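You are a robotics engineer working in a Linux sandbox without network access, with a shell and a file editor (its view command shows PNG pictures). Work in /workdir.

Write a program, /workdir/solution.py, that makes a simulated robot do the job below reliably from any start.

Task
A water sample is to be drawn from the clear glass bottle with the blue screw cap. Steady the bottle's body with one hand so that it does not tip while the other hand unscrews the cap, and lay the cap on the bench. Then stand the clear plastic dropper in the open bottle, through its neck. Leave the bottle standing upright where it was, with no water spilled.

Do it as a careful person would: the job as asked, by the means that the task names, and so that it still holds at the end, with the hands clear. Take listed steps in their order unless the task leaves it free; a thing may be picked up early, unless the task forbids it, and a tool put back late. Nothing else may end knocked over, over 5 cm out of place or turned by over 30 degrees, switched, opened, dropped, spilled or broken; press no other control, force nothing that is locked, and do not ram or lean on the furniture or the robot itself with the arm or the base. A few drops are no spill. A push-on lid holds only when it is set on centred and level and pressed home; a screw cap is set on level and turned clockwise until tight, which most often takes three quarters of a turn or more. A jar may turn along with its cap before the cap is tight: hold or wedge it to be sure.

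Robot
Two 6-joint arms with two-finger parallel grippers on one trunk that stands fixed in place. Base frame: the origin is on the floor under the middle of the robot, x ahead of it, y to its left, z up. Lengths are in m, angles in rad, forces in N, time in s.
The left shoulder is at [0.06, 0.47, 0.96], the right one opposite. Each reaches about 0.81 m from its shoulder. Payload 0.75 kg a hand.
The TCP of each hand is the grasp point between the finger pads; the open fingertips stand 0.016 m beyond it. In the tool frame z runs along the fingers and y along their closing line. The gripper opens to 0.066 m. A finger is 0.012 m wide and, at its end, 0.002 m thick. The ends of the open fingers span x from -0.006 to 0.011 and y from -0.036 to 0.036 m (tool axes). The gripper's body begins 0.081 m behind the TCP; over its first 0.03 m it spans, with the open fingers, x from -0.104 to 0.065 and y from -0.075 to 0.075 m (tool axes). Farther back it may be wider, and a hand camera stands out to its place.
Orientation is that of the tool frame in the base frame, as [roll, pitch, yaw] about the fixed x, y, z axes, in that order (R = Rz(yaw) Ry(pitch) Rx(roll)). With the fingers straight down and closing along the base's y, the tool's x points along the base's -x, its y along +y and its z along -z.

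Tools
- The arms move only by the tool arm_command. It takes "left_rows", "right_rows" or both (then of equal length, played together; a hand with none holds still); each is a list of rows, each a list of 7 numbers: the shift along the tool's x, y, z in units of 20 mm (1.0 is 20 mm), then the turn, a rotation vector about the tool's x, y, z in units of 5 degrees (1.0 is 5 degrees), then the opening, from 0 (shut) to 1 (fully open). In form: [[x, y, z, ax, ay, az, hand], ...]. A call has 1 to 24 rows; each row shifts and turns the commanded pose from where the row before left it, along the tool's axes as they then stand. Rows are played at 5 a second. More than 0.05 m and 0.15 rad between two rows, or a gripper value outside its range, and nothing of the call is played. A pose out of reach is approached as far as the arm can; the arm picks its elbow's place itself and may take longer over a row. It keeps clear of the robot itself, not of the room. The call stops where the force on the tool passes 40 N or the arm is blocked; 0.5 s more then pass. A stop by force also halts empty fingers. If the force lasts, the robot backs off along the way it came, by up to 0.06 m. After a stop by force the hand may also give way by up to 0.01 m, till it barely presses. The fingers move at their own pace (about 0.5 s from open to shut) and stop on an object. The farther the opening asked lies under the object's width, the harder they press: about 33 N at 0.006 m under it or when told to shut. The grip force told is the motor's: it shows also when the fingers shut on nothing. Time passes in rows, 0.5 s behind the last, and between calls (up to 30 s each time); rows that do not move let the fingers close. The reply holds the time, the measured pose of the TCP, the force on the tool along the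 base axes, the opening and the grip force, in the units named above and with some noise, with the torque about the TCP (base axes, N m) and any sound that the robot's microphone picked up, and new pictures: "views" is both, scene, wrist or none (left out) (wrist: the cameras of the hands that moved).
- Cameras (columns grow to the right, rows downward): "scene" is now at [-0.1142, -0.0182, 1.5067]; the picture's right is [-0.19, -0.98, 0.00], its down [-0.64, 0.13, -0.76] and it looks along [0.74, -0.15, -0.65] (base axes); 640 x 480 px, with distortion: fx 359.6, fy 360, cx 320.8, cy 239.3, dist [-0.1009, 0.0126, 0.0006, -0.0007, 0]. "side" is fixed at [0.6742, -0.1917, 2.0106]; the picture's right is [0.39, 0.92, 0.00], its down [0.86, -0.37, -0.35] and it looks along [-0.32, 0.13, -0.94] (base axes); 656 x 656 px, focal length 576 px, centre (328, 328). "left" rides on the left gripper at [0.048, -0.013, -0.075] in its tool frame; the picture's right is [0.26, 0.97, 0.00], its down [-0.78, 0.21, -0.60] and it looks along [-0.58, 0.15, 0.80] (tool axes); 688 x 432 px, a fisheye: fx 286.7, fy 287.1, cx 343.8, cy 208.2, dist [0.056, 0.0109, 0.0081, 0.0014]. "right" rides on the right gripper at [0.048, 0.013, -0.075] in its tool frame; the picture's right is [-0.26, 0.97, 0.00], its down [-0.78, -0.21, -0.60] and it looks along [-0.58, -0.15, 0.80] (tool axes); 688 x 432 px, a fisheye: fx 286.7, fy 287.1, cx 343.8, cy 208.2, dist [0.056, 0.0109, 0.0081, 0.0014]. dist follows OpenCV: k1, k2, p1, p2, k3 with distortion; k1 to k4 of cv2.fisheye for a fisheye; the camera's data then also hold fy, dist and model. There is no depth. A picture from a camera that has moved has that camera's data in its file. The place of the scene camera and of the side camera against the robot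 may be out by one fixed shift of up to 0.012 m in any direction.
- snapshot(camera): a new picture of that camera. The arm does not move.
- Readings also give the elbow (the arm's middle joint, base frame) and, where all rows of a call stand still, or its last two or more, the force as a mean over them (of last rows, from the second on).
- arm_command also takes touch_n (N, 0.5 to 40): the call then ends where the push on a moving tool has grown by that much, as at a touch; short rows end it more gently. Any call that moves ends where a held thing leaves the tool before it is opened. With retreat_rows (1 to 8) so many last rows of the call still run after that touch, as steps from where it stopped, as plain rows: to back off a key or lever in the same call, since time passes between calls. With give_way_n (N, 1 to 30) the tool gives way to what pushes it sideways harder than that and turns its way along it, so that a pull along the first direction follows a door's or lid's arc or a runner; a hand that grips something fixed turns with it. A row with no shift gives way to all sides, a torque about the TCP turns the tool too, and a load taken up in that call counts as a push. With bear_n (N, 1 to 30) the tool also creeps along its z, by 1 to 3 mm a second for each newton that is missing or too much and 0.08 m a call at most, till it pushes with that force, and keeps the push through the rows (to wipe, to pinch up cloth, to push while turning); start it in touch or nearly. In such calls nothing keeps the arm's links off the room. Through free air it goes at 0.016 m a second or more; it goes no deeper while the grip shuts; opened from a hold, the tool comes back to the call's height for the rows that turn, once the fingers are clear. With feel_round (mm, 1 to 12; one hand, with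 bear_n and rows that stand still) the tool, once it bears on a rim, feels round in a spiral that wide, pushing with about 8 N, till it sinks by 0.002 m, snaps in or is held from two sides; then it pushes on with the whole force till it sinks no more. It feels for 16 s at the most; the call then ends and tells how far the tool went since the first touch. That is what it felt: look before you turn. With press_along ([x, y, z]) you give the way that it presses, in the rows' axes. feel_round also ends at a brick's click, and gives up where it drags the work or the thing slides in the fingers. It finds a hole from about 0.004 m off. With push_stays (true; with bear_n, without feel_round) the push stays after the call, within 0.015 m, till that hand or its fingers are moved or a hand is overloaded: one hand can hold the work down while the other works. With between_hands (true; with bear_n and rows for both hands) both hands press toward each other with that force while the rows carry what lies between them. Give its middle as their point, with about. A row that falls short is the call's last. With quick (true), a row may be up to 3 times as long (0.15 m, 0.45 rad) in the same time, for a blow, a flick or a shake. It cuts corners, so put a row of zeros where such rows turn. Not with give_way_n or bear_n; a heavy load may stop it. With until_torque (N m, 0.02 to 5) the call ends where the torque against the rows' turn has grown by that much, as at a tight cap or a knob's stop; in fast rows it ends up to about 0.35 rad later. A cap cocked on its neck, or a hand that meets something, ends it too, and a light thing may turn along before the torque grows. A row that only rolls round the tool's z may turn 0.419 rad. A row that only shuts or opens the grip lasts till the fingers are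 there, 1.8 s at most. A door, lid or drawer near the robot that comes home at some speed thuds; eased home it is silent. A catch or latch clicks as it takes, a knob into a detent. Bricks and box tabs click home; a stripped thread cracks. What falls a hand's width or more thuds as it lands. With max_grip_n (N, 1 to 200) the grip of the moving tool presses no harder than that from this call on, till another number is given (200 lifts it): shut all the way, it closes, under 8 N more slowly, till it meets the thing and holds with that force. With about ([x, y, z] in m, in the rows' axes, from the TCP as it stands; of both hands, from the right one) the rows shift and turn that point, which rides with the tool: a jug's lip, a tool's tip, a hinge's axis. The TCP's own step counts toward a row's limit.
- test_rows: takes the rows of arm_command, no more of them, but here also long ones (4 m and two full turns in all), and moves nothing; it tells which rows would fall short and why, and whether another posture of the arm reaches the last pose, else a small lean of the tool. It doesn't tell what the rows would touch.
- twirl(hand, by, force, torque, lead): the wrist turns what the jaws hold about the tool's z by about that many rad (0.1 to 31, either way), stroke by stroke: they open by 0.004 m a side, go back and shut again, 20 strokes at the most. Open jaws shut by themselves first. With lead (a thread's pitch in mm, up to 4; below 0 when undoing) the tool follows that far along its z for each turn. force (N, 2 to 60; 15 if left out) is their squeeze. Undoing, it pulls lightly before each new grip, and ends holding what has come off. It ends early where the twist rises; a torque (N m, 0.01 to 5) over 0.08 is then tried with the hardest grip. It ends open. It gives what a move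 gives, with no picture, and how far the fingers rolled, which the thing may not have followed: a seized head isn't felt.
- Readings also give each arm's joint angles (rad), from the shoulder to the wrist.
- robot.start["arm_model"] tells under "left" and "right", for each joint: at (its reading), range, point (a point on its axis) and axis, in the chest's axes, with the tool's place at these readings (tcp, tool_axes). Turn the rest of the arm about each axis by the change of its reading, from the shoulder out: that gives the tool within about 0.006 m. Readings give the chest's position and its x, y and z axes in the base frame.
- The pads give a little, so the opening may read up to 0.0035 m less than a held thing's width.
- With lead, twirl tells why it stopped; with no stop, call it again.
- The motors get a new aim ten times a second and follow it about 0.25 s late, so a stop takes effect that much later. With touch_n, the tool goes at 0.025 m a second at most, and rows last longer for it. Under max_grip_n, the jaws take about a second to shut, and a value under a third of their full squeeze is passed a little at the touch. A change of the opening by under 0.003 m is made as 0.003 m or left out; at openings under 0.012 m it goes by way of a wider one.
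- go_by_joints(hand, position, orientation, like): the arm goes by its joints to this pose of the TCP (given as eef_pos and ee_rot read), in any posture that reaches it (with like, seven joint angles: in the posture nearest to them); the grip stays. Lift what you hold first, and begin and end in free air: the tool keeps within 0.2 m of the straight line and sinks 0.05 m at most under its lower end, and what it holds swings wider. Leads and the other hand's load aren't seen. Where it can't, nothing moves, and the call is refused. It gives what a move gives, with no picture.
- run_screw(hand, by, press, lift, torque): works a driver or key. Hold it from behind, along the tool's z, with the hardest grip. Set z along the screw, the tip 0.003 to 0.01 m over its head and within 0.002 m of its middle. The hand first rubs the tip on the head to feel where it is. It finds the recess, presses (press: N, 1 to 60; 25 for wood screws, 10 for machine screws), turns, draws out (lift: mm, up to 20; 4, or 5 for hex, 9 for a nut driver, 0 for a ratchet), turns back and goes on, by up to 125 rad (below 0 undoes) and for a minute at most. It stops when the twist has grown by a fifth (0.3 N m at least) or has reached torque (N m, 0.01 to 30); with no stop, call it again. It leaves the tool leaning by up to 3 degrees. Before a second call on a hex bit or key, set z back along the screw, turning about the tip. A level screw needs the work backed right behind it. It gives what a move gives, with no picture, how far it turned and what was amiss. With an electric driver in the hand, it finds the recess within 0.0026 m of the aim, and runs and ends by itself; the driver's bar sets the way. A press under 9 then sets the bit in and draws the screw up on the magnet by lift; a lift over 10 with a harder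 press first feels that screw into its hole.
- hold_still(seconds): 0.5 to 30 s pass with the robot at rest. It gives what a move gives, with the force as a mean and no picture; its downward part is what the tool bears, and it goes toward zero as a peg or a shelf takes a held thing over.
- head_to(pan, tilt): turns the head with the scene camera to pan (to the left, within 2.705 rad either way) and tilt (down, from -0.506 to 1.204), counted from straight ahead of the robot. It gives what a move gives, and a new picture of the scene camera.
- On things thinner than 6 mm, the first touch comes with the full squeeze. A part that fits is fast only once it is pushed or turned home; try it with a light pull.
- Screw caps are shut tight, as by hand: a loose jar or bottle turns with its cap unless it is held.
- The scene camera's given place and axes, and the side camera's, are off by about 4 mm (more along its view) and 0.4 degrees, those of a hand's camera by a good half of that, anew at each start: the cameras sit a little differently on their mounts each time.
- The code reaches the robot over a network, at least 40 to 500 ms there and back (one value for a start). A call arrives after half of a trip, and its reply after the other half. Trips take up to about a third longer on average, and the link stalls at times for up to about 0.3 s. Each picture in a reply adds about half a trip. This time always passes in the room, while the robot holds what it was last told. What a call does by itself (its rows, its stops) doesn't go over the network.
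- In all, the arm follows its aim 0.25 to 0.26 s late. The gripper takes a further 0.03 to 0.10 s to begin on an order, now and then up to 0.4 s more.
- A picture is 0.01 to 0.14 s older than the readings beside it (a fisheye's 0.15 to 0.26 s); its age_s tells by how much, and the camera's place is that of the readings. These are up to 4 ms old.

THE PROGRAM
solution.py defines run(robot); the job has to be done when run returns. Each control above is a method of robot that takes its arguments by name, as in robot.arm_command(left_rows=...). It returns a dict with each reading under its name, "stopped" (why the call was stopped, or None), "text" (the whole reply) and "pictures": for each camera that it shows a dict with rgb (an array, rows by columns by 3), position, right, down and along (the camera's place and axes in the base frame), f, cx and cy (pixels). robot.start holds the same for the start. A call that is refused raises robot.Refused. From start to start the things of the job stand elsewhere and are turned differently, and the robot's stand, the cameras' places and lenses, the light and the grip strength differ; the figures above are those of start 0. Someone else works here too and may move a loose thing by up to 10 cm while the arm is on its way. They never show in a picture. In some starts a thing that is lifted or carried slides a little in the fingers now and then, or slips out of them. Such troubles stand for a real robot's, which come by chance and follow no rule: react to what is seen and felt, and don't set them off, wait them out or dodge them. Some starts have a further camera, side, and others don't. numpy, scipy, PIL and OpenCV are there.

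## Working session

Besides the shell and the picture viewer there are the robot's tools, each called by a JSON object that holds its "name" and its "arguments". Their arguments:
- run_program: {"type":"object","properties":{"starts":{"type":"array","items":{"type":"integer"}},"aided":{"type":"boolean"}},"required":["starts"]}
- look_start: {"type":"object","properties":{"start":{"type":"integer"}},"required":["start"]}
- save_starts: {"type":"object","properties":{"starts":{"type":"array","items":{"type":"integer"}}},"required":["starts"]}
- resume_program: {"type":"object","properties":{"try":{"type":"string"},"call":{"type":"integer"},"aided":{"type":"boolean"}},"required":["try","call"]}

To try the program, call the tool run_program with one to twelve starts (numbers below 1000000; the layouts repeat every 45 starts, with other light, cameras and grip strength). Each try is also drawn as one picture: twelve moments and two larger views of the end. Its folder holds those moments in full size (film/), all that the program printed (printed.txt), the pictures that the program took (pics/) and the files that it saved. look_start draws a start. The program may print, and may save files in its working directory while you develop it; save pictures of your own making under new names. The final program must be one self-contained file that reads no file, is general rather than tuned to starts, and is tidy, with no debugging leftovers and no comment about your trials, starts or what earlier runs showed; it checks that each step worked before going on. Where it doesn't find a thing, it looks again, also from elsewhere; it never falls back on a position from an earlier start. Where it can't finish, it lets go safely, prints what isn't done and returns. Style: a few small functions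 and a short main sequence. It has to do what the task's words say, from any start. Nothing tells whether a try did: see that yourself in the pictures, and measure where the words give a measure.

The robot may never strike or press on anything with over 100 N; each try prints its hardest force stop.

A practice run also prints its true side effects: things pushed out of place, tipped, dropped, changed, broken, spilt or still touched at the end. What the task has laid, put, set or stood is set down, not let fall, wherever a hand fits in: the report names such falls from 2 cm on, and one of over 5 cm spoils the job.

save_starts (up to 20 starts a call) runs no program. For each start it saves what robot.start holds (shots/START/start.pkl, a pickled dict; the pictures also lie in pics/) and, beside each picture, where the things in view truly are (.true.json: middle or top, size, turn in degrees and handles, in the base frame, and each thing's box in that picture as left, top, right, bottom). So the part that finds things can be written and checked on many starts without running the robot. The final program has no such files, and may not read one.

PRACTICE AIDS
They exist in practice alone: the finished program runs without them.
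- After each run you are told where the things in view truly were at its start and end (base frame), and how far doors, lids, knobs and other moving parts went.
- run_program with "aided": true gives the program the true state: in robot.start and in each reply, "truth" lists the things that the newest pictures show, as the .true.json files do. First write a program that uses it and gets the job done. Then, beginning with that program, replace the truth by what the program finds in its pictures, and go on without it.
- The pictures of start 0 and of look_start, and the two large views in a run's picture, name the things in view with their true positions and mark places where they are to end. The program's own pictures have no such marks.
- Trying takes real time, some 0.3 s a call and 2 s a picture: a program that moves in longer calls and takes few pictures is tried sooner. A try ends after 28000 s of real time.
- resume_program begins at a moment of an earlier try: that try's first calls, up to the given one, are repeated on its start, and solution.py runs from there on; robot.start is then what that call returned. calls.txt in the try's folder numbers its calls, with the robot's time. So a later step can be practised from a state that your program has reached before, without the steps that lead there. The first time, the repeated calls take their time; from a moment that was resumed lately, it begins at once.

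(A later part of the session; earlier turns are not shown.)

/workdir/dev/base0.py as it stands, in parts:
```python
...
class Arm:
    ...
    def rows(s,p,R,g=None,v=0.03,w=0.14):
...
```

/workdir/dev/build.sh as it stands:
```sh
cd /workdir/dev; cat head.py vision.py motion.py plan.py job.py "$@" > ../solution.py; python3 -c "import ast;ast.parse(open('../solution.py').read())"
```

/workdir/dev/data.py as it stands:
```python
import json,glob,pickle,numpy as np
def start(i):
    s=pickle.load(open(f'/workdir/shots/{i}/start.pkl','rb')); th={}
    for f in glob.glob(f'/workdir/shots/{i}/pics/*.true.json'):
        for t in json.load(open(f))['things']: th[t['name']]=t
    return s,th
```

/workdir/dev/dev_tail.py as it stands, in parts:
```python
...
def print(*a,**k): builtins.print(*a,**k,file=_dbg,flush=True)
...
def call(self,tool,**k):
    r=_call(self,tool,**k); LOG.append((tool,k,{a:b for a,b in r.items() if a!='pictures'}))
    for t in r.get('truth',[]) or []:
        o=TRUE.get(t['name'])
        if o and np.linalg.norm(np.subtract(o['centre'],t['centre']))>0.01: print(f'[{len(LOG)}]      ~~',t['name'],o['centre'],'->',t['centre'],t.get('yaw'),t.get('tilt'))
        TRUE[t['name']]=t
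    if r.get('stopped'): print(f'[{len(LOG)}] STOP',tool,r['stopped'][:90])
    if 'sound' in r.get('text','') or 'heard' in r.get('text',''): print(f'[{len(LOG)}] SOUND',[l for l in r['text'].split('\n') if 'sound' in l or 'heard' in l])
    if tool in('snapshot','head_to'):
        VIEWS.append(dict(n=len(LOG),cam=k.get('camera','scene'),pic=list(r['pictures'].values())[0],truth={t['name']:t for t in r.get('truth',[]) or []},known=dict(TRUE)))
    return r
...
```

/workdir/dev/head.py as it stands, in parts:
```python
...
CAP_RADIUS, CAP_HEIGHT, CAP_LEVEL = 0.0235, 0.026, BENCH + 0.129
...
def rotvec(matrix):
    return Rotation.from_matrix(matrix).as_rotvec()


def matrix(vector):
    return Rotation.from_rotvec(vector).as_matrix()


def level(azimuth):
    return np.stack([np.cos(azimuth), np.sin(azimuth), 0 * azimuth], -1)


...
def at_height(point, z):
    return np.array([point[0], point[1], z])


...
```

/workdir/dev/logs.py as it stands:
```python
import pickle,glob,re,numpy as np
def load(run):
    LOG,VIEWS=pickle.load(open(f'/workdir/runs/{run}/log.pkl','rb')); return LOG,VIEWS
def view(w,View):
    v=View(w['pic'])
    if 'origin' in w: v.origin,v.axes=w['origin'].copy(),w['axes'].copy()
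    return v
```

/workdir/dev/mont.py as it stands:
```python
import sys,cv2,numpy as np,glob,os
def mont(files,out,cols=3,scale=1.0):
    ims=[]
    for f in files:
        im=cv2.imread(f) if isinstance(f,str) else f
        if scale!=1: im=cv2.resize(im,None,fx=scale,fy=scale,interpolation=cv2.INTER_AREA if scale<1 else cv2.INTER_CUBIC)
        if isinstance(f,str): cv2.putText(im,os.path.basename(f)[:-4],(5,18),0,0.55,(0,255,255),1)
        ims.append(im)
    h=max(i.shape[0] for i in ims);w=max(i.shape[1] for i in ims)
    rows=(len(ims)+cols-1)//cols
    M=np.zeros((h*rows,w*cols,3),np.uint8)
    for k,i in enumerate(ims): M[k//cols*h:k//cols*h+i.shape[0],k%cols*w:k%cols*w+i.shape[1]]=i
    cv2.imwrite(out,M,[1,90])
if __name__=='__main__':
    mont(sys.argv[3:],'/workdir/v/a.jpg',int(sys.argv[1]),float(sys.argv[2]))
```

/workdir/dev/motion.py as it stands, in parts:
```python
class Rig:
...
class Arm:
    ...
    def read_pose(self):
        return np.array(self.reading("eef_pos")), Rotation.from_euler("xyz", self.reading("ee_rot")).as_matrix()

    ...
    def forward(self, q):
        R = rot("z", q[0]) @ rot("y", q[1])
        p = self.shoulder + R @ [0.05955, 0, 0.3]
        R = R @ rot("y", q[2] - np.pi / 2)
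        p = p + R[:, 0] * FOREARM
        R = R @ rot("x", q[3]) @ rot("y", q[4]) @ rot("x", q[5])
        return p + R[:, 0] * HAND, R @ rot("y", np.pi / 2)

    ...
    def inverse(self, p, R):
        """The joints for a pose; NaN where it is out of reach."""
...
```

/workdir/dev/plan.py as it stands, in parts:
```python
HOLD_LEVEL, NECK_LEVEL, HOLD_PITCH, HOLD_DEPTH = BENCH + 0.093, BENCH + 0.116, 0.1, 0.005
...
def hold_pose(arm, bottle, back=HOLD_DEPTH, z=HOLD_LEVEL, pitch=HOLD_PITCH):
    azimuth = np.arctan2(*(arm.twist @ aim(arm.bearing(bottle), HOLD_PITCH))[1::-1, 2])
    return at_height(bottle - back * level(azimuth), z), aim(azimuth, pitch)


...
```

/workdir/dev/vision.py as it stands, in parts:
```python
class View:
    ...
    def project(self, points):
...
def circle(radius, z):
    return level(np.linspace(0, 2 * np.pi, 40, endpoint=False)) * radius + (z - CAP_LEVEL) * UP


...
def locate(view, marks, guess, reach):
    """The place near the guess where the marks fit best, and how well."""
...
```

```bash
cd /workdir/dev; cat > t21.py <<'E'
exec(open('head.py').read()); exec(open('vision.py').read())
from logs import *
from mont import mont
import sys,time
np.set_printoptions(precision=1,suppress=True,linewidth=200)
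ims=[]
for s in (0,2,5,6,7,8,9,10,11):
    LOG,VIEWS=load(f'011_start{s}')
    w=[w for w in VIEWS if w['cam']!='scene'][2]
    v=view(w,View); g=at_height(w['truth']['lab bottle']['centre'],CAP_LEVEL)
    im=v.rgb[:,:,::-1].astype(np.uint8).copy()
    for marks,col in((capped_marks,(0,0,255)),(cap_marks,(0,255,0))):
        c,sc=locate(v,marks,g,0.02); print(s,w['n'],(c-g)*1e3,'%.2f'%sc)
        for _,_,o in marks(v,c):
            for u in v.project(c+o): cv2.circle(im,tuple(np.round(u).astype(int)),2,col,-1)
    ims.append(im)
mont(ims,'../v/a.jpg',3,0.9)
E
python3 t21.py; cd ..; cat runs/011_start7/dbg.txt | cut -c1-200 | head -50
```

```text
0 10 [-4.  6.  1.] 0.43
0 10 [-4.  6.  1.] 0.64
2 10 [-6.5 11.  -2.5] 0.43
2 10 [-6.5 11.  -2.5] 0.64
5 10 [ 5. -5.  2.] 0.44
5 10 [ 5. -5.  2.] 0.65
6 10 [-8.5  3.5  2.5] 0.43
6 10 [-8.5  3.5  2.5] 0.65
7 10 [4.5 8.  5.5] 0.54
7 10 [13.  19.5 11. ] 0.73
8 10 [-1.5 -1.5  6. ] 0.42
8 10 [-1.5 -1.5  6. ] 0.63
9 10 [ 0.  -2.5  3. ] 0.43
9 10 [ 0.  -2.5  3. ] 0.65
10 10 [-1.  -0.   1.5] 0.43
10 10 [-1.  -0.   1.5] 0.65
11 9 [-5.5  3.5  4.5] 0.41
11 9 [-5.5  3.5  4.5] 0.62
[1]      ~~ soil core [0.562, 0.642, 0.939] -> [0.562, 0.72, 0.939] -98.0 0
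[1]      ~~ soil core [0.562, 0.72, 0.939] -> [0.638, 0.642, 0.939] -70.0 0
   bottle score 0.80 [ 0.407 -0.001  1.039]
[2]      ~~ soil core [0.638, 0.642, 0.939] -> [0.562, 0.642, 0.939] -91.0 0
[2]      ~~ soil core [0.562, 0.642, 0.939] -> [0.562, 0.72, 0.939] -98.0 0
[2]      ~~ soil core [0.562, 0.72, 0.939] -> [0.638, 0.642, 0.939] -70.0 0
   dropper score 0.64
[2]   dropper (array([ 0.3  , -0.128,  0.916]), 12) dropper [0.295, -0.122, 0.917] yaw 11.0 tilt 0;
[0.35  0.09  1.039] right right
[3]      ~~ soil core [0.638, 0.642, 0.939] -> [0.562, 0.642, 0.939] -91.0 0
[3]      ~~ soil core [0.562, 0.642, 0.939] -> [0.562, 0.72, 0.939] -98.0 0
[3]      ~~ soil core [0.562, 0.72, 0.939] -> [0.638, 0.642, 0.939] -70.0 0
[3] r travel [ 0.305 -0.139  1.112]  w 0.066 F [2 0 8] b [ -4  -4 -14  12   0 -12] t 9.8
      dq [  4.   4.  14. -12.   0.  12.]
[4]      ~~ soil core [0.638, 0.642, 0.939] -> [0.562, 0.642, 0.939] -91.0 0
[4]      ~~ soil core [0.562, 0.642, 0.939] -> [0.562, 0.72, 0.939] -98.0 0
[4]      ~~ soil core [0.562, 0.72, 0.939] -> [0.638, 0.642, 0.939] -70.0 0
   bottle score 0.74 [0.409 0.018 1.038]
[4]   bottle [0.409 0.018 1.039] mount [-0.715 -0.739 -1.22 ] shift 1.5 twist [ 4.2  2.9 -3.7] lab bottle [0.403, 0.007, 0.978] yaw -27.0 tilt 0;
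[5]      ~~ soil core [0.638, 0.642, 0.939] -> [0.562, 0.642, 0.939] -91.0 0
[5]      ~~ soil core [0.562, 0.642, 0.939] -> [0.562, 0.72, 0.939] -98.0 0
[5]      ~~ soil core [0.562, 0.72, 0.939] -> [0.638, 0.642, 0.939] -70.0 0
[6]      ~~ soil core [0.638, 0.642, 0.939] -> [0.562, 0.642, 0.939] -91.0 0
[6]      ~~ soil core [0.562, 0.642, 0.939] -> [0.562, 0.72, 0.939] -98.0 0
[6]      ~~ soil core [0.562, 0.72, 0.939] -> [0.638, 0.642, 0.939] -70.0 0
[6] r mv [ 0.345 -0.06   1.104] err [-1.  -0.1  4. ] [ 0.7 -0.3 -0.1] w 0.066 F [11 15  7] b [ -4  -5  -8  15  -3 -15] t 14.5
[7]      ~~ soil core [0.638, 0.642, 0.939] -> [0.562, 0.642, 0.939] -91.0 0
[7]      ~~ soil core [0.562, 0.642, 0.939] -> [0.562, 0.72, 0.939] -98.0 0
[7]      ~~ soil core [0.562, 0.72, 0.939] -> [0.638, 0.642, 0.939] -70.0 0
   bottle score 0.62 [0.411 0.02  1.038]
[7]   bottle [0.411 0.02  1.039] mount [-0.038 -0.437 -0.98 ] shift 3.0 twist [ 4.6  2.9 -3.4] lab bottle [0.403, 0.007, 0.978] yaw -27.0 tilt 0;
[8]      ~~ soil core [0.638, 0.642, 0.939] -> [0.562, 0.642, 0.939] -91.0 0
[8]      ~~ soil core [0.562, 0.642, 0.939] -> [0.562, 0.72, 0.939] -98.0 0
[8]      ~~ soil core [0.562, 0.72, 0.939] -> [0.638, 0.642, 0.939] -70.0 0
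[9]      ~~ soil core [0.638, 0.642, 0.939] -> [0.562, 0.642, 0.939] -91.0 0
[9]      ~~ soil core [0.562, 0.642, 0.939] -> [0.562, 0.72, 0.939] -98.0 0
[9]      ~~ soil core [0.562, 0.72, 0.939] -> [0.638, 0.642, 0.939] -70.0 0
[9] r mv [ 0.348 -0.056  1.014] err [-24.9 -29.1 -12. ] [-17.4  14.3   2.9] w 0.066 F [0 3 8] b [ 15  60  40  15 -25 -15] t 19.9
[10]      ~~ soil core [0.638, 0.642, 0.939] -> [0.562, 0.642, 0.939] -91.0 0
[10]      ~~ soil core [0.562, 0.642, 0.939] -> [0.562, 0.72, 0.939] -98.0 0
[10]      ~~ soil core [0.562, 0.72, 0.939] -> [0.638, 0.642, 0.939] -70.0 0
   bottle score 0.54 [0.408 0.015 1.045]
[10]   bottle [0.412 0.02  1.039] mount [-0.038 -0.437 -0.98 ] shift 3.0 twist [ 4.5  3.2 -3.2] lab bottle [0.403, 0.007, 0.978] yaw -27.0 tilt 0;
[11]      ~~ soil core [0.638, 0.642, 0.939] -> [0.562, 0.642, 0.939] -91.0 0
[11]      ~~ soil core [0.562, 0.642, 0.939] -> [0.562, 0.72, 0.939] -98.0 0
[11]      ~~ soil core [0.562, 0.72, 0.939] -> [0.638, 0.642, 0.939] -70.0 0
[12]      ~~ cap [0.407, 0.015, 1.039] -> [0.404, 0.025, 1.041] -18.0 6
[12]      ~~ soil core [0.638, 0.642, 0.939] -> [0.562, 0.642, 0.939] -91.0 0
[12]      ~~ soil core [0.562, 0.642, 0.939] -> [0.562, 0.72, 0.939] -98.0 0
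[12]      ~~ soil core [0.562, 0.72, 0.939] -> [0.638, 0.642, 0.939] -70.0 0
```

View /workdir/v/a.jpg

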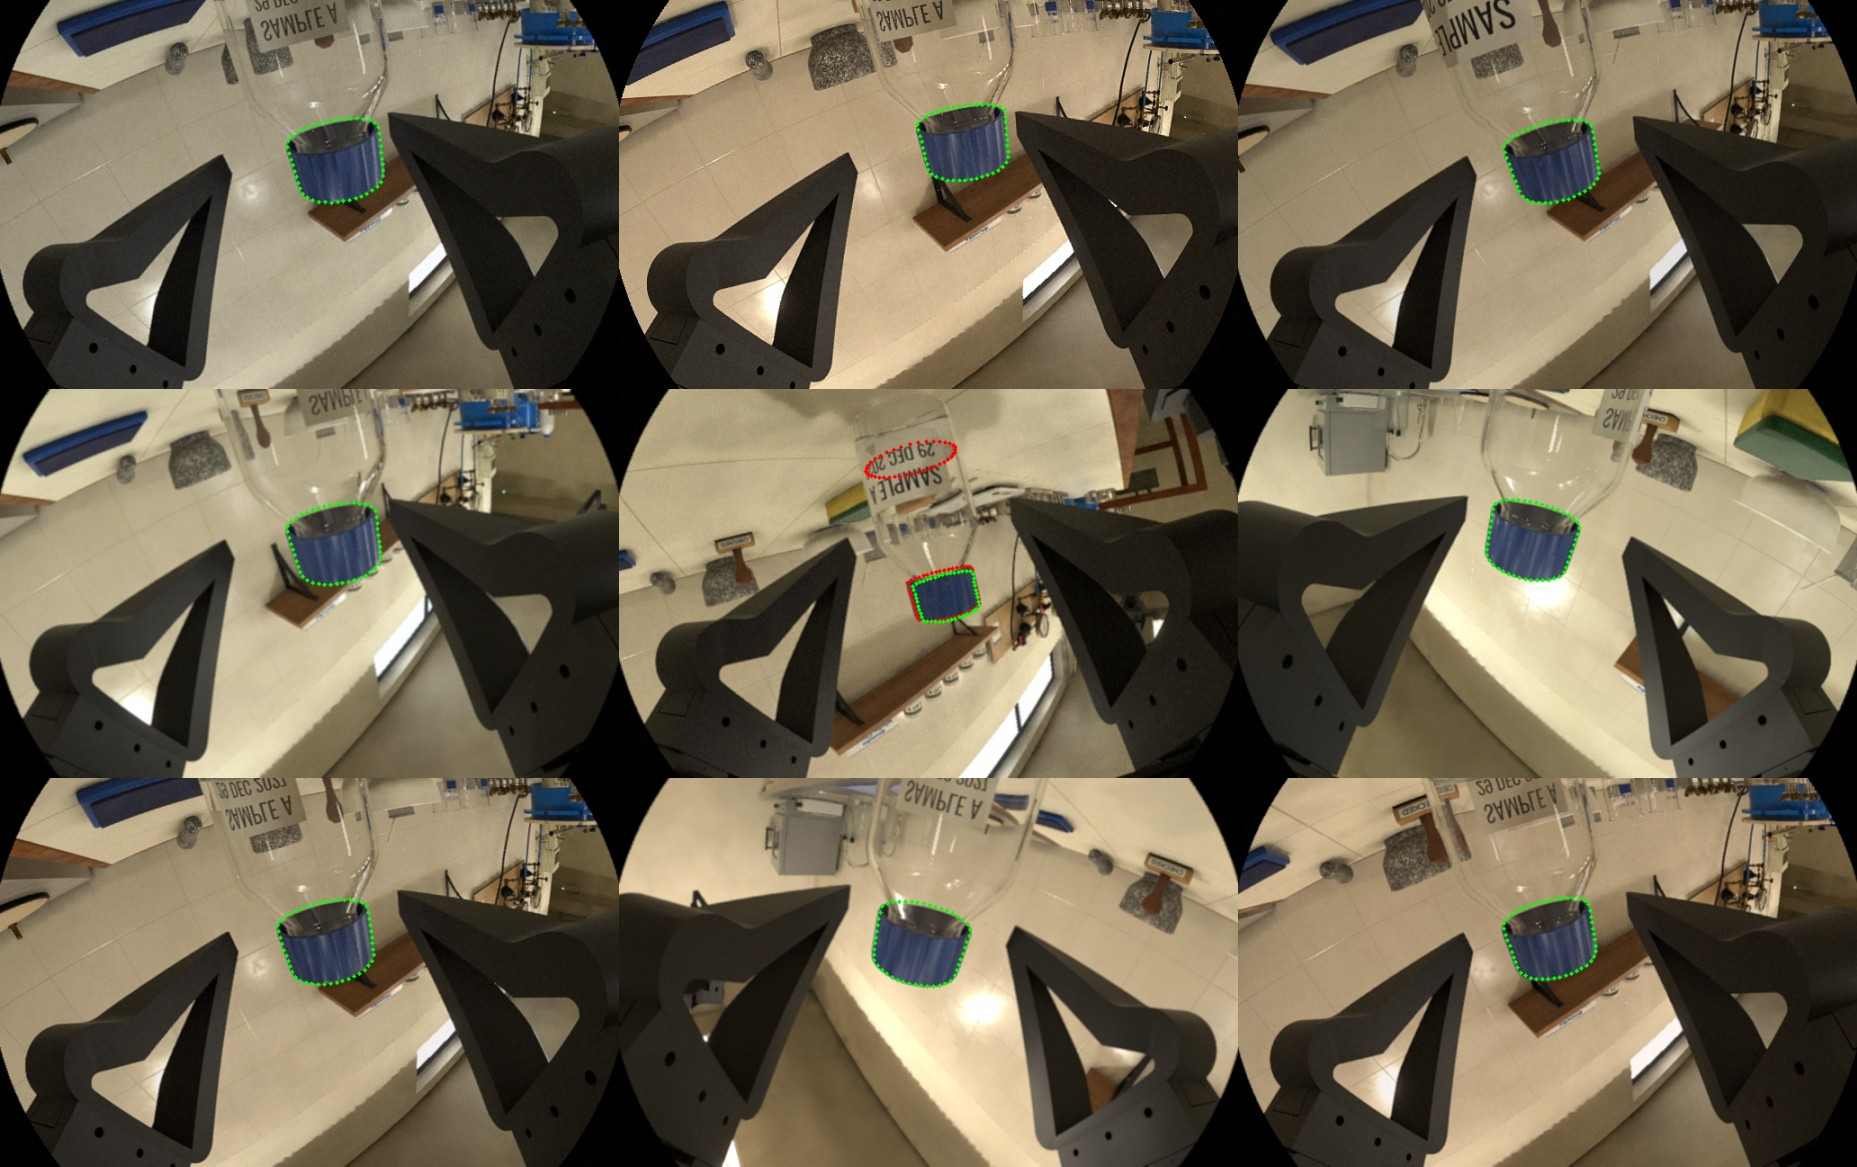

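```bash
cd /workdir/dev; sed -i "s/if o and np.linalg.norm(np.subtract(o\['centre'\],t\['centre'\]))>0.01/if o and t['name']!='soil core' and np.linalg.norm(np.subtract(o['centre'],t['centre']))>0.01/" dev_tail.py; python3 - <<'E'
from logs import *
LOG,VIEWS=load('011_start7')
for n in range(3,14):
    tool,k,r=LOG[n-1]
    if tool=='arm_command':
        print(n,len(k.get('right_rows',[])),r['right_joint angles'],r['right_eef_pos'],r['right_elbow'],r['stopped']); print('    ',[l for l in r['text'].split('\n') if not l.startswith(('left','right','chest','head','time'))])
E
grep -v "soil core" ../runs/011_start7/dbg.txt | sed -n 14,40p | cut -c1-200
```

```text
3 18 [0.939, -0.274, 0.0, 1.868, -0.012, 0.798, 0.012] [0.3051, -0.1385, 1.1123] [0.0459, -0.489, 1.265] None
     []
5 8 [0.993, -0.023, 0.0, 1.71, -0.143, 0.627, 0.068] [0.346, -0.062, 1.0926] [0.089, -0.4261, 1.2611] None
     []
6 3 [0.995, -0.038, 0.0, 1.719, -0.145, 0.613, 0.082] [0.3436, -0.0627, 1.0986] [0.086, -0.43, 1.262] None
     []
8 9 [0.969, 0.035, 0.0, 1.955, -0.579, 0.024, 0.501] [0.3592, -0.0389, 1.0502] [0.0999, -0.4118, 1.2578] None
     []
9 7 [0.967, 0.037, 0.0, 2.066, -0.033, -0.002, -0.051] [0.3449, -0.0575, 1.0046] [0.0999, -0.4118, 1.2578] None
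     []
11 17 [0.977, 0.227, 0.0, 1.895, 0.126, -0.019, -0.208] [0.37, -0.012, 0.9803] [0.1299, -0.3658, 1.2392] None
     []
12 13 [0.967, 0.232, 0.0, 1.834, 0.504, 0.03, -0.586] [0.3776, -0.004, 0.9958] [0.1318, -0.365, 1.2381] None
     []
13 3 [0.967, 0.232, 0.0, 1.836, 0.52, 0.026, -0.6] [0.3778, -0.004, 0.9957] [0.1318, -0.365, 1.2381] None
     []
[10]   bottle [0.412 0.02  1.039] mount [-0.038 -0.437 -0.98 ] shift 3.0 twist [ 4.5  3.2 -3.2] lab bottle [0.403, 0.007, 0.978] yaw -27.0 tilt 0;
[12]      ~~ cap [0.407, 0.015, 1.039] -> [0.404, 0.025, 1.041] -18.0 6
[12] r mv [ 0.38  -0.002  1.005] err [-28.2 -17.4 -21.1] [-16.9  14.5   4. ] w 0.066 F [ 2 -1  5] b [ 15  60  40 -15 -25  15] t 28.1
[13]   r grip 0.066 -> 0.066
[15] r mv [ 0.381 -0.002  1.004] err [-27.9 -17.5   1.4] [-16.7  14.6   3.8] w 0.066 F [ 4 -2  4] b [ 15  60  40 -15 -25  15] t 31.8
[16]      ~~ lab bottle [0.406, 0.019, 0.98] -> [0.403, 0.035, 0.981] -47.0 7
[16]      ~~ cap [0.405, 0.025, 1.04] -> [0.408, 0.041, 1.041] -47.0 7
[16]   r grip 0.000 -> 0.0
FAILURE the bottle is not in the hand
[17]      ~~ cap [0.408, 0.041, 1.041] -> [0.396, 0.032, 1.039] -53.0 0
[17]   r grip 0.066 -> 0.0656
[18] r mv [ 0.378 -0.     1.003] err [ -0.4   1.  -26.9] [-16.9  14.3   2.7] w 0.0656 F [0 0 1] b [ 15  52  40 -15 -25  15] t 36.5
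[19] r mv [ 0.355 -0.037  1.031] err [9.3 8.  0.9] [-16.4  14.1   2.4] w 0.0656 F [11 15 -1] b [ 15  60  40 -15 -25  15] t 39.9
[20] r mv [ 0.346 -0.056  1.153] err [36.8 37.2 23.5] [-15.3  12.6   1.8] w 0.0656 F [-10 -18 -15] b [ 15 -60  40 -15 -25  15] t 43.3
[21] r travel [ 0.37  -0.053  1.197]  w 0.0656 F [-6 -6 -4] b [-15  60 -40 -15  25  15] t 44.7
      dq [  922.   925. -1333.   -40.    17.   -93.]
[22]   r grip 0.066 -> 0.0656
[23] r mv [ 0.343 -0.026  1.195] err [-27.   27.5  -1.2] [ 0.2 -2.1  4.7] w 0.0656 F [ 0 -1  3] b [-15  33  40   8  25  15] t 47.2
[24] r travel [ 0.302 -0.437  1.135]  w 0.0656 F [13  1  9] b [ 15  30 -40 -15  25  15] t 52.5
      dq [ -55.    4.  105.  160. -111. -133.]
   bottle score 0.78 [0.4   0.025 1.039]
   dropper score 0.63
[26]   dropper (array([ 0.3  , -0.128,  0.916]), 12) dropper [0.295, -0.122, 0.917] yaw 11.0 tilt 0;
[0.35  0.09  1.039] right right
[27] r travel [ 0.269 -0.082  1.157]  w 0.0656 F [1 1 8] b [-15  60 -36   9  25  15] t 62.3
      dq [  99.  -38.   -3.  -24. -117.  -27.]
   bottle score 0.71 [0.405 0.046 1.038]
```

```bash
cd /workdir/dev; cat > t22.py <<'E'
exec(''.join(open(f).read() for f in 'head.py vision.py motion.py plan.py'.split()))
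from logs import *
from data import start
import sys
np.set_printoptions(precision=3,suppress=True,linewidth=200)
run,name,a,b=sys.argv[1],sys.argv[2],int(sys.argv[3]),int(sys.argv[4])
LOG,VIEWS=load(run)
s,_=start(int(run.split('start')[1])%45)
class Rb: pass
rb=Rb(); rb.start=s; arm=Arm(Rig(rb),name); p,R=arm.read_pose()
for n,(tool,k,r) in enumerate(LOG,1):
    if tool=='arm_command' and name+'_rows' in k:
        for row in k[name+'_rows']:
            p=p+R@np.array(row[:3])*0.02; R=R@matrix(np.radians(5*np.array(row[3:6])))
            if a<=n<=b and len(sys.argv)>5: print('      ',p,'pitch %.3f'%np.arcsin(-R[2,2]),arm.inverse(p,R))
        arm.rig.state.update(r); p1,R1=arm.read_pose()
        if a<=n<=b: print(n,'cmd',p,'pitch %.3f'%np.arcsin(-R[2,2]),'got',p1,'pitch %.3f'%np.arcsin(-R1[2,2]),'q',np.array(r[name+'_joint angles']),r['stopped'])
        if r['stopped']: p,R=p1,R1
E
python3 t22.py 011_start7 right 8 9 v; python3 t22.py 011_start1 right 3 22;  python3 t22.py 011_start4 left 3 22; python3 t22.py 011_start4 right 3 22; python3 t22.py 011_start3 left 3 22; python3 - <<'E'
from data import start
s,_=start(0); print(s['arm_model']['right'])
E
```

```text
       [ 0.346 -0.059  1.1  ] pitch 0.599 [ 0.991 -0.064  1.802 -0.17   0.439  0.109]
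       [ 0.353 -0.05   1.069] pitch 0.555 [ 0.988 -0.015  1.877 -0.255  0.273  0.194]
       [ 0.356 -0.045  1.058] pitch 0.475 [ 0.982  0.008  1.939 -0.495  0.113  0.431]
       [ 0.36  -0.04   1.048] pitch 0.435 [ 0.963  0.038  1.963 -0.718  0.006  0.645]
       [ 0.364 -0.039  1.029] pitch 0.407 [ 0.957  0.076  2.005 -3.108  0.104  3.026]
       [ 0.364 -0.033  1.025] pitch 0.316 [ 0.974  0.108  2.043 -3.022  0.265  2.946]
       [ 0.364 -0.027  1.022] pitch 0.224 [ 0.99   0.149  2.07  -2.998  0.428  2.929]
       [ 0.37  -0.023  1.01 ] pitch 0.140 [ 0.982  0.22   2.087 -3.055  0.597  2.984]
       [ 0.37  -0.023  1.01 ] pitch 0.140 [ 0.982  0.22   2.087 -3.055  0.597  2.984]
8 cmd [ 0.37  -0.023  1.01 ] pitch 0.140 got [ 0.359 -0.039  1.05 ] pitch 0.441 q [ 0.969  0.035  0.     1.955 -0.579  0.024  0.501] None
       [ 0.366 -0.029  1.002] pitch 0.259 [ 0.972  0.182  2.079 -3.089  0.432  3.013]
       [ 0.363 -0.034  0.993] pitch 0.377 [0.961 0.155 2.06  3.121 0.266 3.08 ]
       [ 0.36  -0.04   0.985] pitch 0.496 [ 0.95   0.139  2.029  2.836  0.106 -2.924]
       [ 0.359 -0.036  0.976] pitch 0.386 [ 0.982  0.18   2.089 -3.024  0.314  2.947]
       [ 0.36  -0.032  0.968] pitch 0.308 [ 0.986  0.229  2.116 -3.047  0.468  2.974]
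       [ 0.361 -0.029  0.96 ] pitch 0.231 [ 0.99   0.285  2.135 -3.054  0.619  2.984]
       [ 0.361 -0.029  0.96 ] pitch 0.231 [ 0.99   0.285  2.135 -3.054  0.619  2.984]
9 cmd [ 0.361 -0.029  0.96 ] pitch 0.231 got [ 0.345 -0.058  1.005] pitch 0.530 q [ 0.967  0.037  0.     2.066 -0.033 -0.002 -0.051] None
3 cmd [ 0.409 -0.082  1.114] pitch 0.808 got [ 0.409 -0.085  1.108] pitch 0.828 q [ 0.84   0.086  0.     1.482 -0.016  0.833  0.007] None
5 cmd [ 0.443 -0.028  1.098] pitch 0.716 got [ 0.443 -0.03   1.093] pitch 0.735 q [ 0.871  0.264  0.     1.333 -0.072  0.714  0.031] None
7 cmd [ 0.47  -0.004  1.019] pitch 0.127 got [ 0.472 -0.004  1.018] pitch 0.134 q [ 0.857  0.41   0.     1.747  0.075 -0.454 -0.113] None
8 cmd [0.466 0.005 1.024] pitch 0.119 got [0.467 0.002 1.017] pitch 0.135 q [ 0.866  0.415  0.     1.744  0.052 -0.454 -0.103] None
10 cmd [0.466 0.005 1.024] pitch 0.119 got [0.467 0.002 1.017] pitch 0.135 q [ 0.866  0.415  0.     1.742  0.052 -0.454 -0.103] None
11 cmd [ 0.462 -0.001  1.142] pitch 0.081 got [0.465 0.002 1.113] pitch 0.132 q [ 0.869  0.276  0.     1.611  0.141 -0.185 -0.202] None
12 cmd [ 0.358 -0.424  1.188] pitch 1.161 got [ 0.357 -0.422  1.188] pitch 1.157 q [ 0.162 -0.387  0.     1.581  0.     1.534 -0.01 ] None
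13 cmd [ 0.302 -0.474  1.161] pitch 1.554 got [ 0.301 -0.473  1.162] pitch 1.545 q [ 0.002 -0.347  0.     1.58  -0.016  1.89   0.014] None
16 cmd [ 0.41  -0.094  1.11 ] pitch 0.847 got [ 0.411 -0.097  1.105] pitch 0.865 q [ 0.833  0.079  0.     1.482 -0.052  0.878 -0.014] None
18 cmd [ 0.442 -0.027  1.097] pitch 0.713 got [ 0.442 -0.029  1.09 ] pitch 0.736 q [ 0.876  0.262  0.     1.344 -0.082  0.703  0.049] None
19 cmd [ 0.442 -0.035  1.121] pitch 0.671 got [ 0.443 -0.03   1.095] pitch 0.725 q [ 0.871  0.257  0.     1.34  -0.077  0.7    0.026] None
21 cmd [ 0.475 -0.003  1.017] pitch 0.126 got [ 0.476 -0.004  1.016] pitch 0.135 q [ 0.852  0.422  0.     1.737  0.068 -0.452 -0.106] None
22 cmd [0.469 0.007 1.022] pitch 0.118 got [0.469 0.004 1.014] pitch 0.137 q [ 0.867  0.428  0.     1.735  0.063 -0.454 -0.11 ] None
3 cmd [ 0.386 -0.019  1.113] pitch 0.808 got [ 0.385 -0.021  1.107] pitch 0.831 q [ 0.949  0.206  0.     1.319 -0.017  0.876  0.005] None
5 cmd [0.432 0.028 1.096] pitch 0.722 got [0.43  0.028 1.09 ] pitch 0.739 q [ 0.925  0.405  0.     1.126  0.035  0.782 -0.031] None
6 cmd [0.427 0.031 1.094] pitch 0.736 got [0.428 0.028 1.089] pitch 0.752 q [ 0.927  0.41   0.     1.114  0.031  0.801 -0.024] None
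8 cmd [0.456 0.064 1.013] pitch 0.137 got [0.455 0.064 1.013] pitch 0.144 q [ 0.93   0.538  0.     1.543 -0.037 -0.365  0.049] None
9 cmd [0.455 0.069 1.018] pitch 0.132 got [0.455 0.066 1.011] pitch 0.145 q [ 0.93   0.543  0.     1.534 -0.045 -0.36   0.061] None
11 cmd [0.455 0.069 1.018] pitch 0.132 got [0.455 0.067 1.011] pitch 0.145 q [ 0.93   0.545  0.     1.532 -0.045 -0.36   0.061] None
12 cmd [0.451 0.064 1.14 ] pitch 0.094 got [0.455 0.068 1.106] pitch 0.150 q [ 0.934  0.428  0.     1.384 -0.127 -0.091  0.147] None
13 cmd [ 0.354 -0.436  1.183] pitch 1.226 got [ 0.353 -0.437  1.188] pitch 1.205 q [ 0.131 -0.374  0.     1.559 -0.028  1.593  0.023] None
14 cmd [ 0.3   -0.473  1.158] pitch 1.558 got [ 0.299 -0.473  1.161] pitch 1.547 q [ 0.    -0.354  0.     1.59  -0.016  1.887  0.014] None
17 cmd [ 0.374 -0.019  1.109] pitch 0.839 got [ 0.374 -0.023  1.103] pitch 0.863 q [0.958 0.197 0.    1.332 0.002 0.906 0.031] None
19 cmd [0.431 0.03  1.095] pitch 0.719 got [0.429 0.028 1.087] pitch 0.744 q [ 0.927  0.405  0.     1.131  0.028  0.778 -0.035] None
21 cmd [0.456 0.064 1.014] pitch 0.134 got [0.455 0.064 1.015] pitch 0.144 q [ 0.93   0.532  0.     1.541 -0.035 -0.358  0.047] None
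22 cmd [0.456 0.069 1.018] pitch 0.121 got [0.455 0.065 1.011] pitch 0.142 q [ 0.93   0.543  0.     1.541 -0.045 -0.37   0.052] None
3 cmd [0.351 0.065 1.114] pitch 0.808 got [0.352 0.067 1.111] pitch 0.818 q [ 0.948  0.005  0.     1.578 -0.014  0.808  0.005] None
5 cmd [ 0.388 -0.003  1.102] pitch 0.702 got [0.388 0.    1.097] pitch 0.719 q [ 0.969  0.216  0.     1.393 -0.03   0.681  0.019] None
6 cmd [ 0.388 -0.005  1.104] pitch 0.695 got [ 0.388 -0.002  1.098] pitch 0.714 q [ 0.969  0.222  0.     1.386 -0.024  0.679  0.016] None
8 cmd [ 0.416 -0.031  1.023] pitch 0.107 got [ 0.416 -0.032  1.022] pitch 0.115 q [ 0.962  0.391  0.     1.782  0.049 -0.485 -0.059] None
9 cmd [ 0.411 -0.036  1.023] pitch 0.103 got [ 0.411 -0.035  1.021] pitch 0.109 q [ 0.967  0.394  0.     1.784  0.026 -0.499 -0.038] None
11 cmd [ 0.455 -0.075  1.03 ] pitch 0.088 got [ 0.454 -0.074  1.024] pitch 0.099 q [ 0.941  0.552  0.     1.508 -0.038 -0.389  0.014] None
12 cmd [ 0.448 -0.072  1.051] pitch 0.053 got [ 0.451 -0.074  1.023] pitch 0.097 q [ 0.946  0.55   0.     1.513 -0.021 -0.394 -0.003] None
13 cmd [ 0.448 -0.072  1.051] pitch 0.053 got [ 0.451 -0.074  1.024] pitch 0.096 q [ 0.946  0.55   0.     1.515 -0.021 -0.394 -0.005] None
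14 cmd [ 0.453 -0.073  1.005] pitch 0.089 got [ 0.452 -0.075  1.008] pitch 0.089 q [ 0.942  0.581  0.     1.525 -0.033 -0.445  0.01 ] None
15 cmd [ 0.453 -0.073  1.005] pitch 0.089 got [ 0.452 -0.075  1.008] pitch 0.082 q [ 0.942  0.581  0.     1.527 -0.038 -0.456  0.002] None
16 cmd [ 0.36  -0.091  1.037] pitch 0.054 got [ 0.366 -0.092  1.009] pitch 0.110 q [ 1.068  0.485  0.     1.676 -0.035 -0.48  -0.009] None
17 cmd [ 0.36  -0.091  1.037] pitch 0.054 got [ 0.363 -0.093  1.012] pitch 0.097 q [ 1.07   0.482  0.     1.679 -0.044 -0.49   0.01 ] None
18 cmd [ 0.367 -0.091  1.004] pitch 0.092 got [ 0.367 -0.092  1.005] pitch 0.095 q [ 1.065  0.497  0.     1.682 -0.037 -0.513  0.007] None
19 cmd [ 0.367 -0.091  1.004] pitch 0.092 got [ 0.366 -0.092  1.005] pitch 0.095 q [ 1.066  0.497  0.     1.682 -0.04  -0.515  0.007] None
{'at': [-0.00017, -0.33598, 0.0, 1.58371, -0.00105, 1.90119, 0.00297], 'range': [[-3.05433, 3.05433], [-1.81514, 1.22173], [0.0, 0.0], [0.03491, 3.10669], [-3.05433, 3.05433], [-1.8326, 2.19911], [-3.05433, 3.05433]], 'point': [[0.06, -0.47, -0.048], [0.06, -0.47, 0.0], [0.06, -0.47, 0.0], [0.0173, -0.47, 0.3029], [0.2069, -0.47, 0.3664], [0.3018, -0.47, 0.3981], [0.301, -0.4701, 0.2934]], 'axis': [[0.0, 0.0, 1.0], [0.0002, 1.0, 0.0], [0.0, 0.0, 0.0], [0.0002, 1.0, 0.0], [0.9482, -0.0002, 0.3176], [0.0005, 1.0, -0.001], [-0.0072, -0.001, -1.0]], 'slides': [False, False, False, False, False, False, False], 'tcp': [0.3004, -0.4702, 0.1984], 'tool_axes': [[-1.0, 0.0042, 0.0064], [0.0042, 1.0, -0.001], [-0.0064, -0.001, -1.0]]}
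```

```bash
cd /workdir/dev; python3 - <<'E'
from logs import *
LOG,VIEWS=load('011_start7')
print(LOG[7][2]['text']); print(LOG[7][2].keys())
E
python3 t22.py 011_start7 right 11 24; sed -n 1,12p ../runs/011_start7/calls.txt | cut -c1-150
```

```text
time: 17.0
left_eef_pos: [0.3, 0.4706, 1.1585]
left_ee_rot: [3.141, -0.007, -3.139]
left_contact_force: [-1.0, -0.6, -0.4]
left_wrist_torque: [0.06, -0.11, 0.08]
left_width: 0.066
left_finger_force: 0.1
left_joint angles: [-0.002, -0.337, 0.0, 1.583, 0.0, 1.902, 0.002]
left_elbow: [0.0171, 0.4702, 1.2629]
right_eef_pos: [0.3592, -0.0389, 1.0502]
right_ee_rot: [-2.964, 1.122, -1.99]
right_contact_force: [-2.0, 4.2, 5.5]
right_wrist_torque: [-0.36, 0.19, -0.26]
right_width: 0.066
right_finger_force: 0.0
right_joint angles: [0.969, 0.035, 0.0, 1.955, -0.579, 0.024, 0.501]
right_elbow: [0.0999, -0.4118, 1.2578]
right hand out of reach, approached as far as the arm can: row 5 (row 5: the arm can't take that pose from this posture; short by 0.019 m and 0.035 rad)
right joints allow a turn about the tool's z of: [6.109, -5.411]
chest position: [-0.0002, -0.0001, 0.9599]
chest axes: [[1.0, 0.0, 0.0], [0.0, 1.0, 0.0], [0.0, 0.0, 1.0]]
head pan, tilt: [-0.314, 0.929]
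dict_keys(['stopped', 'text', 'time', 'left_eef_pos', 'left_ee_rot', 'left_contact_force', 'left_wrist_torque', 'left_width', 'left_finger_force', 'left_joint angles', 'left_elbow', 'right_eef_pos', 'right_ee_rot', 'right_contact_force', 'right_wrist_torque', 'right_width', 'right_finger_force', 'right_joint angles', 'right_elbow', 'right hand out of reach, approached as far as the arm can', "right joints allow a turn about the tool's z of", 'chest position', 'chest axes', 'head pan, tilt', 'truth'])
11 cmd [0.392 0.022 0.962] pitch 0.213 got [ 0.37  -0.012  0.98 ] pitch 0.532 q [ 0.977  0.227  0.     1.895  0.126 -0.019 -0.208] None
12 cmd [0.398 0.027 0.976] pitch 0.179 got [ 0.378 -0.004  0.996] pitch 0.521 q [ 0.967  0.232  0.     1.834  0.504  0.03  -0.586] None
13 cmd [0.398 0.027 0.976] pitch 0.179 got [ 0.378 -0.004  0.996] pitch 0.519 q [ 0.967  0.232  0.     1.836  0.52   0.026 -0.6  ] None
14 cmd [0.387 0.021 0.939] pitch 0.230 got [ 0.378 -0.004  0.996] pitch 0.519 q [ 0.969  0.232  0.     1.836  0.56   0.026 -0.644] None
15 cmd [0.388 0.022 0.939] pitch 0.212 got [ 0.378 -0.004  0.995] pitch 0.520 q [ 0.967  0.234  0.     1.838  0.618  0.024 -0.695] None
16 cmd [0.388 0.022 0.939] pitch 0.212 got [ 0.376 -0.003  0.994] pitch 0.521 q [ 0.969  0.234  0.     1.838  0.691  0.026 -0.773] None
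17 cmd [0.388 0.022 0.939] pitch 0.212 got [ 0.375 -0.002  0.994] pitch 0.520 q [ 0.972  0.236  0.     1.838  0.714  0.023 -0.792] None
18 cmd [0.357 0.003 0.962] pitch 0.229 got [ 0.375 -0.003  0.994] pitch 0.520 q [ 0.972  0.236  0.     1.84   0.716  0.023 -0.794] None
19 cmd [ 0.324 -0.043  0.99 ] pitch 0.183 got [ 0.352 -0.039  1.022] pitch 0.511 q [ 0.97   0.065  0.     1.976  0.251  0.044 -0.325] None
20 cmd [ 0.307 -0.092  1.093] pitch 0.779 got [ 0.352 -0.067  1.147] pitch 1.076 q [ 0.962  0.187  0.     1.115 -0.04   1.347 -0.068] None
21 cmd [ 0.284 -0.47   1.163] pitch 1.522 got [ 0.377 -0.065  1.192] pitch 1.185 q [ 0.922  0.574  0.     0.278 -0.04   1.904 -0.093] None
22 cmd [ 0.284 -0.47   1.163] pitch 1.522 got [ 0.377 -0.065  1.191] pitch 1.186 q [ 0.922  0.576  0.     0.278 -0.04   1.906 -0.093] None
23 cmd [ 0.392 -0.065  1.131] pitch 1.348 got [ 0.349 -0.037  1.19 ] pitch 1.166 q [ 1.004  0.581  0.     0.279 -0.065  1.878 -0.11 ] None
24 cmd [ 0.292 -0.472  1.142] pitch 1.474 got [ 0.311 -0.453  1.129] pitch 1.414 q [-0.056 -0.335  0.     1.693  0.161  1.789 -0.134] None
1 0.3 s snapshot
2 2.8 s snapshot
3 9.8 s arm_command
4 10.2 s snapshot
5 13.1 s arm_command
6 14.5 s arm_command
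7 14.8 s snapshot
8 17.0 s arm_command
9 19.9 s arm_command
10 20.1 s snapshot
11 24.8 s arm_command
12 28.1 s arm_command
```

```bash
cd /workdir/dev; cat > x2.py <<'E'
def experiment(robot):
    rig=Rig(robot); arm=Arm(rig,'right'); rng=np.random.default_rng(0)
    def rows_for(qs):
        p0,R0=arm.read_pose(); rows=[]
        for q in qs:
            p,R=arm.forward(q); rows.append([*map(float,R0.T@(p-p0)/0.02),*map(float,np.degrees(rotvec(R0.T@R))/5),1.0]); p0,R0=p,R
        return rows
    first=True
    for D in (0.56,0.6,0.65,0.7,0.75):
        B=at_height(arm.shoulder+D*level(0.95),CAP_LEVEL)
        qa=arm.inverse(*hold_pose(arm,B,0.1,1.1,0.7)); qb=arm.inverse(*hold_pose(arm,B,0.06,NECK_LEVEL))
        qa[[3,5]]=0; qb[[3,5]]=0; qb[4]*=-1
        for mode,dev in (('joint',0),('joint',0.1),('joint',0.3),('side',0.02),('side',0.05)):
            res=[]
            for n in (7,8,9,10,12,16):
                qs=np.linspace(qa,qb,n+1)
                if mode=='joint': qs[:,3]=dev; qs[:,5]=-dev
                else: qs[:,3]=np.arctan(dev/qs[:,4]); qs[:,5]=-qs[:,3]; qs[:,4]=np.sign(qs[:,4])*np.hypot(qs[:,4],dev)
                r=robot.test_rows(right_rows=rows_for(qs))
                if first: print(r); first=False
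                t=r['text']; bad='short by' in t
                res.append(('X' if bad else '.')+'%.2f'%np.abs(qs[:,4]).min())
                if bad and len(res)<2: print('     ',t[:300])
            print(D,mode,dev,np.round(qb,2),res)
E
sh build.sh dev_tail.py x2.py
```

```text
(no output)
```

{"name": "run_program", "arguments": {"starts": [7]}}

```text
start 7: the program ran to its end; ended at 43 s after 150 calls; force stops 0; side effects: none; picture: runs/012_start7/film.png
truly, at the start (base frame, m): lab bottle middle [0.403, 0.007, 0.978], turned -27.0 degrees; dropper middle [0.295, -0.122, 0.917], turned 11.0 degrees; bench scale tare button middle [0.534, 0.395, 0.929], slid to -0.0 (shut 0.0, open 0.002); soil core middle [0.562, 0.642, 0.939], turned -91.0 degrees; bench scale middle [0.62, 0.45, 0.919], turned -90.0 degrees; soil core middle [0.562, 0.72, 0.939], turned -98.0 degrees; soil core middle [0.638, 0.642, 0.939], turned -70.0 degrees; sampling spoon middle [0.586, 0.274, 0.914], turned 5.0 degrees
truly, at the end (base frame, m): lab bottle middle [0.403, 0.007, 0.978], turned -27.0 degrees; dropper middle [0.295, -0.122, 0.917], turned 11.0 degrees; bench scale tare button middle [0.534, 0.395, 0.929], slid to -0.0 (shut 0.0, open 0.002); soil core middle [0.562, 0.642, 0.939], turned -91.0 degrees; bench scale middle [0.62, 0.45, 0.919], turned -90.0 degrees; soil core middle [0.562, 0.72, 0.939], turned -98.0 degrees; soil core middle [0.638, 0.642, 0.939], turned -70.0 degrees; sampling spoon middle [0.586, 0.274, 0.914], turned 5.0 degrees
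truly, parts that move: bench scale tare button slides from 0 (shut) to 2 (open) mm: -0 at the start, -0 to -0 on the way, -0 at the end
```

```bash
cd /workdir; cat runs/012_start7/dbg.txt | cut -c1-420
```

```text
{'stopped': None, 'text': 'every row is in reach', 'every row is in reach': '', 'pictures': {}}
0.56 joint 0 [ 0.95  0.08  2.25  0.   -0.67  0.  ] ['.0.04', '.0.04', '.0.02', '.0.04', '.0.04', '.0.03']
0.56 joint 0.1 [ 0.95  0.08  2.25  0.   -0.67  0.  ] ['.0.04', '.0.04', '.0.02', '.0.04', '.0.04', '.0.03']
0.56 joint 0.3 [ 0.95  0.08  2.25  0.   -0.67  0.  ] ['.0.04', '.0.04', '.0.02', '.0.04', '.0.04', '.0.03']
0.56 side 0.02 [ 0.95  0.08  2.25  0.   -0.67  0.  ] ['.0.05', 'X0.05', '.0.03', '.0.05', '.0.05', 'X0.04']
      right hand would fall short: row 5, 6, 7, 8 (row 5: the arm can't take that pose from this posture; short by 0.011 m and 0.07 rad; another posture of the arm reaches the last pose)
0.56 side 0.05 [ 0.95  0.08  2.25  0.   -0.67  0.  ] ['X0.07', 'X0.07', 'X0.06', 'X0.07', 'X0.07', 'X0.06']
0.6 joint 0 [ 0.95  0.19  2.1   0.   -0.62  0.  ] ['.0.07', '.0.01', '.0.05', '.0.01', '.0.01', '.0.01']
0.6 joint 0.1 [ 0.95  0.19  2.1   0.   -0.62  0.  ] ['.0.07', '.0.01', '.0.05', '.0.01', '.0.01', '.0.01']
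0.6 joint 0.3 [ 0.95  0.19  2.1   0.   -0.62  0.  ] ['.0.07', '.0.01', '.0.05', '.0.01', '.0.01', '.0.01']
      right hand would fall short: row 5, 6, 7, 8 (row 5: the arm can't take that pose from this posture; short by 0.008 m and 0.052 rad; another posture of the arm reaches the last pose)
0.6 side 0.02 [ 0.95  0.19  2.1   0.   -0.62  0.  ] ['X0.07', 'X0.02', '.0.06', 'X0.02', '.0.02', 'X0.02']
      right hand would fall short: row 5, 6, 7, 8 (row 5: the arm can't take that pose from this posture; short by 0.01 m and 0.07 rad; another posture of the arm reaches the last pose)
0.6 side 0.05 [ 0.95  0.19  2.1   0.   -0.62  0.  ] ['X0.09', 'X0.05', 'X0.07', 'X0.05', 'X0.05', 'X0.05']
0.65 joint 0 [ 0.95  0.32  1.89  0.   -0.54  0.  ] ['.0.04', '.0.04', '.0.02', '.0.04', '.0.04', '.0.03']
0.65 joint 0.1 [ 0.95  0.32  1.89  0.   -0.54  0.  ] ['.0.04', '.0.04', '.0.02', '.0.04', '.0.04', '.0.03']
0.65 joint 0.3 [ 0.95  0.32  1.89  0.   -0.54  0.  ] ['.0.04', '.0.04', '.0.02', '.0.04', '.0.04', '.0.03']
      right hand would fall short: row 5, 6, 7, 8 (row 5: the arm can't take that pose from this posture; short by 0.004 m and 0.035 rad; another posture of the arm reaches the last pose)
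0.65 side 0.02 [ 0.95  0.32  1.89  0.   -0.54  0.  ] ['X0.04', 'X0.05', 'X0.03', '.0.05', 'X0.05', 'X0.04']
      right hand would fall short: row 5, 6, 7, 8 (row 5: the arm can't take that pose from this posture; short by 0.004 m and 0.035 rad; another posture of the arm reaches the last pose)
0.65 side 0.05 [ 0.95  0.32  1.89  0.   -0.54  0.  ] ['X0.06', 'X0.07', 'X0.05', 'X0.07', 'X0.07', 'X0.06']
0.7 joint 0 [ 0.95  0.46  1.67  0.   -0.45  0.  ] ['.0.04', '.0.02', '.0.06', '.0.01', '.0.03', '.0.02']
0.7 joint 0.1 [ 0.95  0.46  1.67  0.   -0.45  0.  ] ['.0.04', '.0.02', '.0.06', '.0.01', '.0.03', '.0.02']
0.7 joint 0.3 [ 0.95  0.46  1.67  0.   -0.45  0.  ] ['.0.04', '.0.02', '.0.06', '.0.01', '.0.03', '.0.02']
      right hand would fall short: row 6, 7, 8 (row 6: the arm can't take that pose from this posture; short by 0.008 m and 0.07 rad; another posture of the arm reaches the last pose)
0.7 side 0.02 [ 0.95  0.46  1.67  0.   -0.45  0.  ] ['X0.05', 'X0.03', '.0.06', 'X0.02', 'X0.04', 'X0.03']
      right hand would fall short: row 6, 7, 8 (row 6: the arm can't take that pose from this posture; short by 0.009 m and 0.07 rad; another posture of the arm reaches the last pose)
0.7 side 0.05 [ 0.95  0.46  1.67  0.   -0.45  0.  ] ['X0.07', 'X0.05', 'X0.08', 'X0.05', 'X0.06', 'X0.05']
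0.75 joint 0 [ 0.95  0.6   1.41  0.   -0.34  0.  ] ['.0.01', '.0.05', '.0.05', '.0.01', '.0.05', '.0.03']
0.75 joint 0.1 [ 0.95  0.6   1.41  0.   -0.34  0.  ] ['.0.01', '.0.05', '.0.05', '.0.01', '.0.05', '.0.03']
0.75 joint 0.3 [ 0.95  0.6   1.41  0.   -0.34  0.  ] ['.0.01', '.0.05', '.0.05', '.0.01', '.0.05', '.0.03']
      right hand would fall short: row 7, 8 (row 7: the arm can't take that pose from this posture; short by 0.01 m and 0.105 rad; another posture of the arm reaches the last pose)
0.75 side 0.02 [ 0.95  0.6   1.41  0.   -0.34  0.  ] ['X0.02', 'X0.05', '.0.05', 'X0.02', 'X0.05', 'X0.03']
      right hand would fall short: row 6, 7, 8 (row 6: the arm can't take that pose from this posture; short by 0.003 m and 0.035 rad; another posture of the arm reaches the last pose)
0.75 side 0.05 [ 0.95  0.6   1.41  0.   -0.34  0.  ] ['X0.05', 'X0.07', 'X0.07', 'X0.05', 'X0.07', 'X0.06']
```

```bash
cd /workdir/dev; python3 - <<'E'
from logs import *
import glob,os
for d in sorted(glob.glob('../runs/0*')):
    if not os.path.exists(d+'/log.pkl'): continue
    try: LOG,VIEWS=load(os.path.basename(d))
    except Exception as e: continue
    for n,(tool,k,r) in enumerate(LOG,1):
        for l in r.get('text','').split('\n'):
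            key=l.split(':')[0]
            if not (key.startswith(('left_','right_','chest','head','time')) or 'joints allow' in key or key=='') and '012' not in d: print(os.path.basename(d),n,l[:220])
E
```

```text
Traceback (most recent call last):
  File "<stdin>", line 7, in <module>
ValueError: too many values to unpack (expected 3)
```

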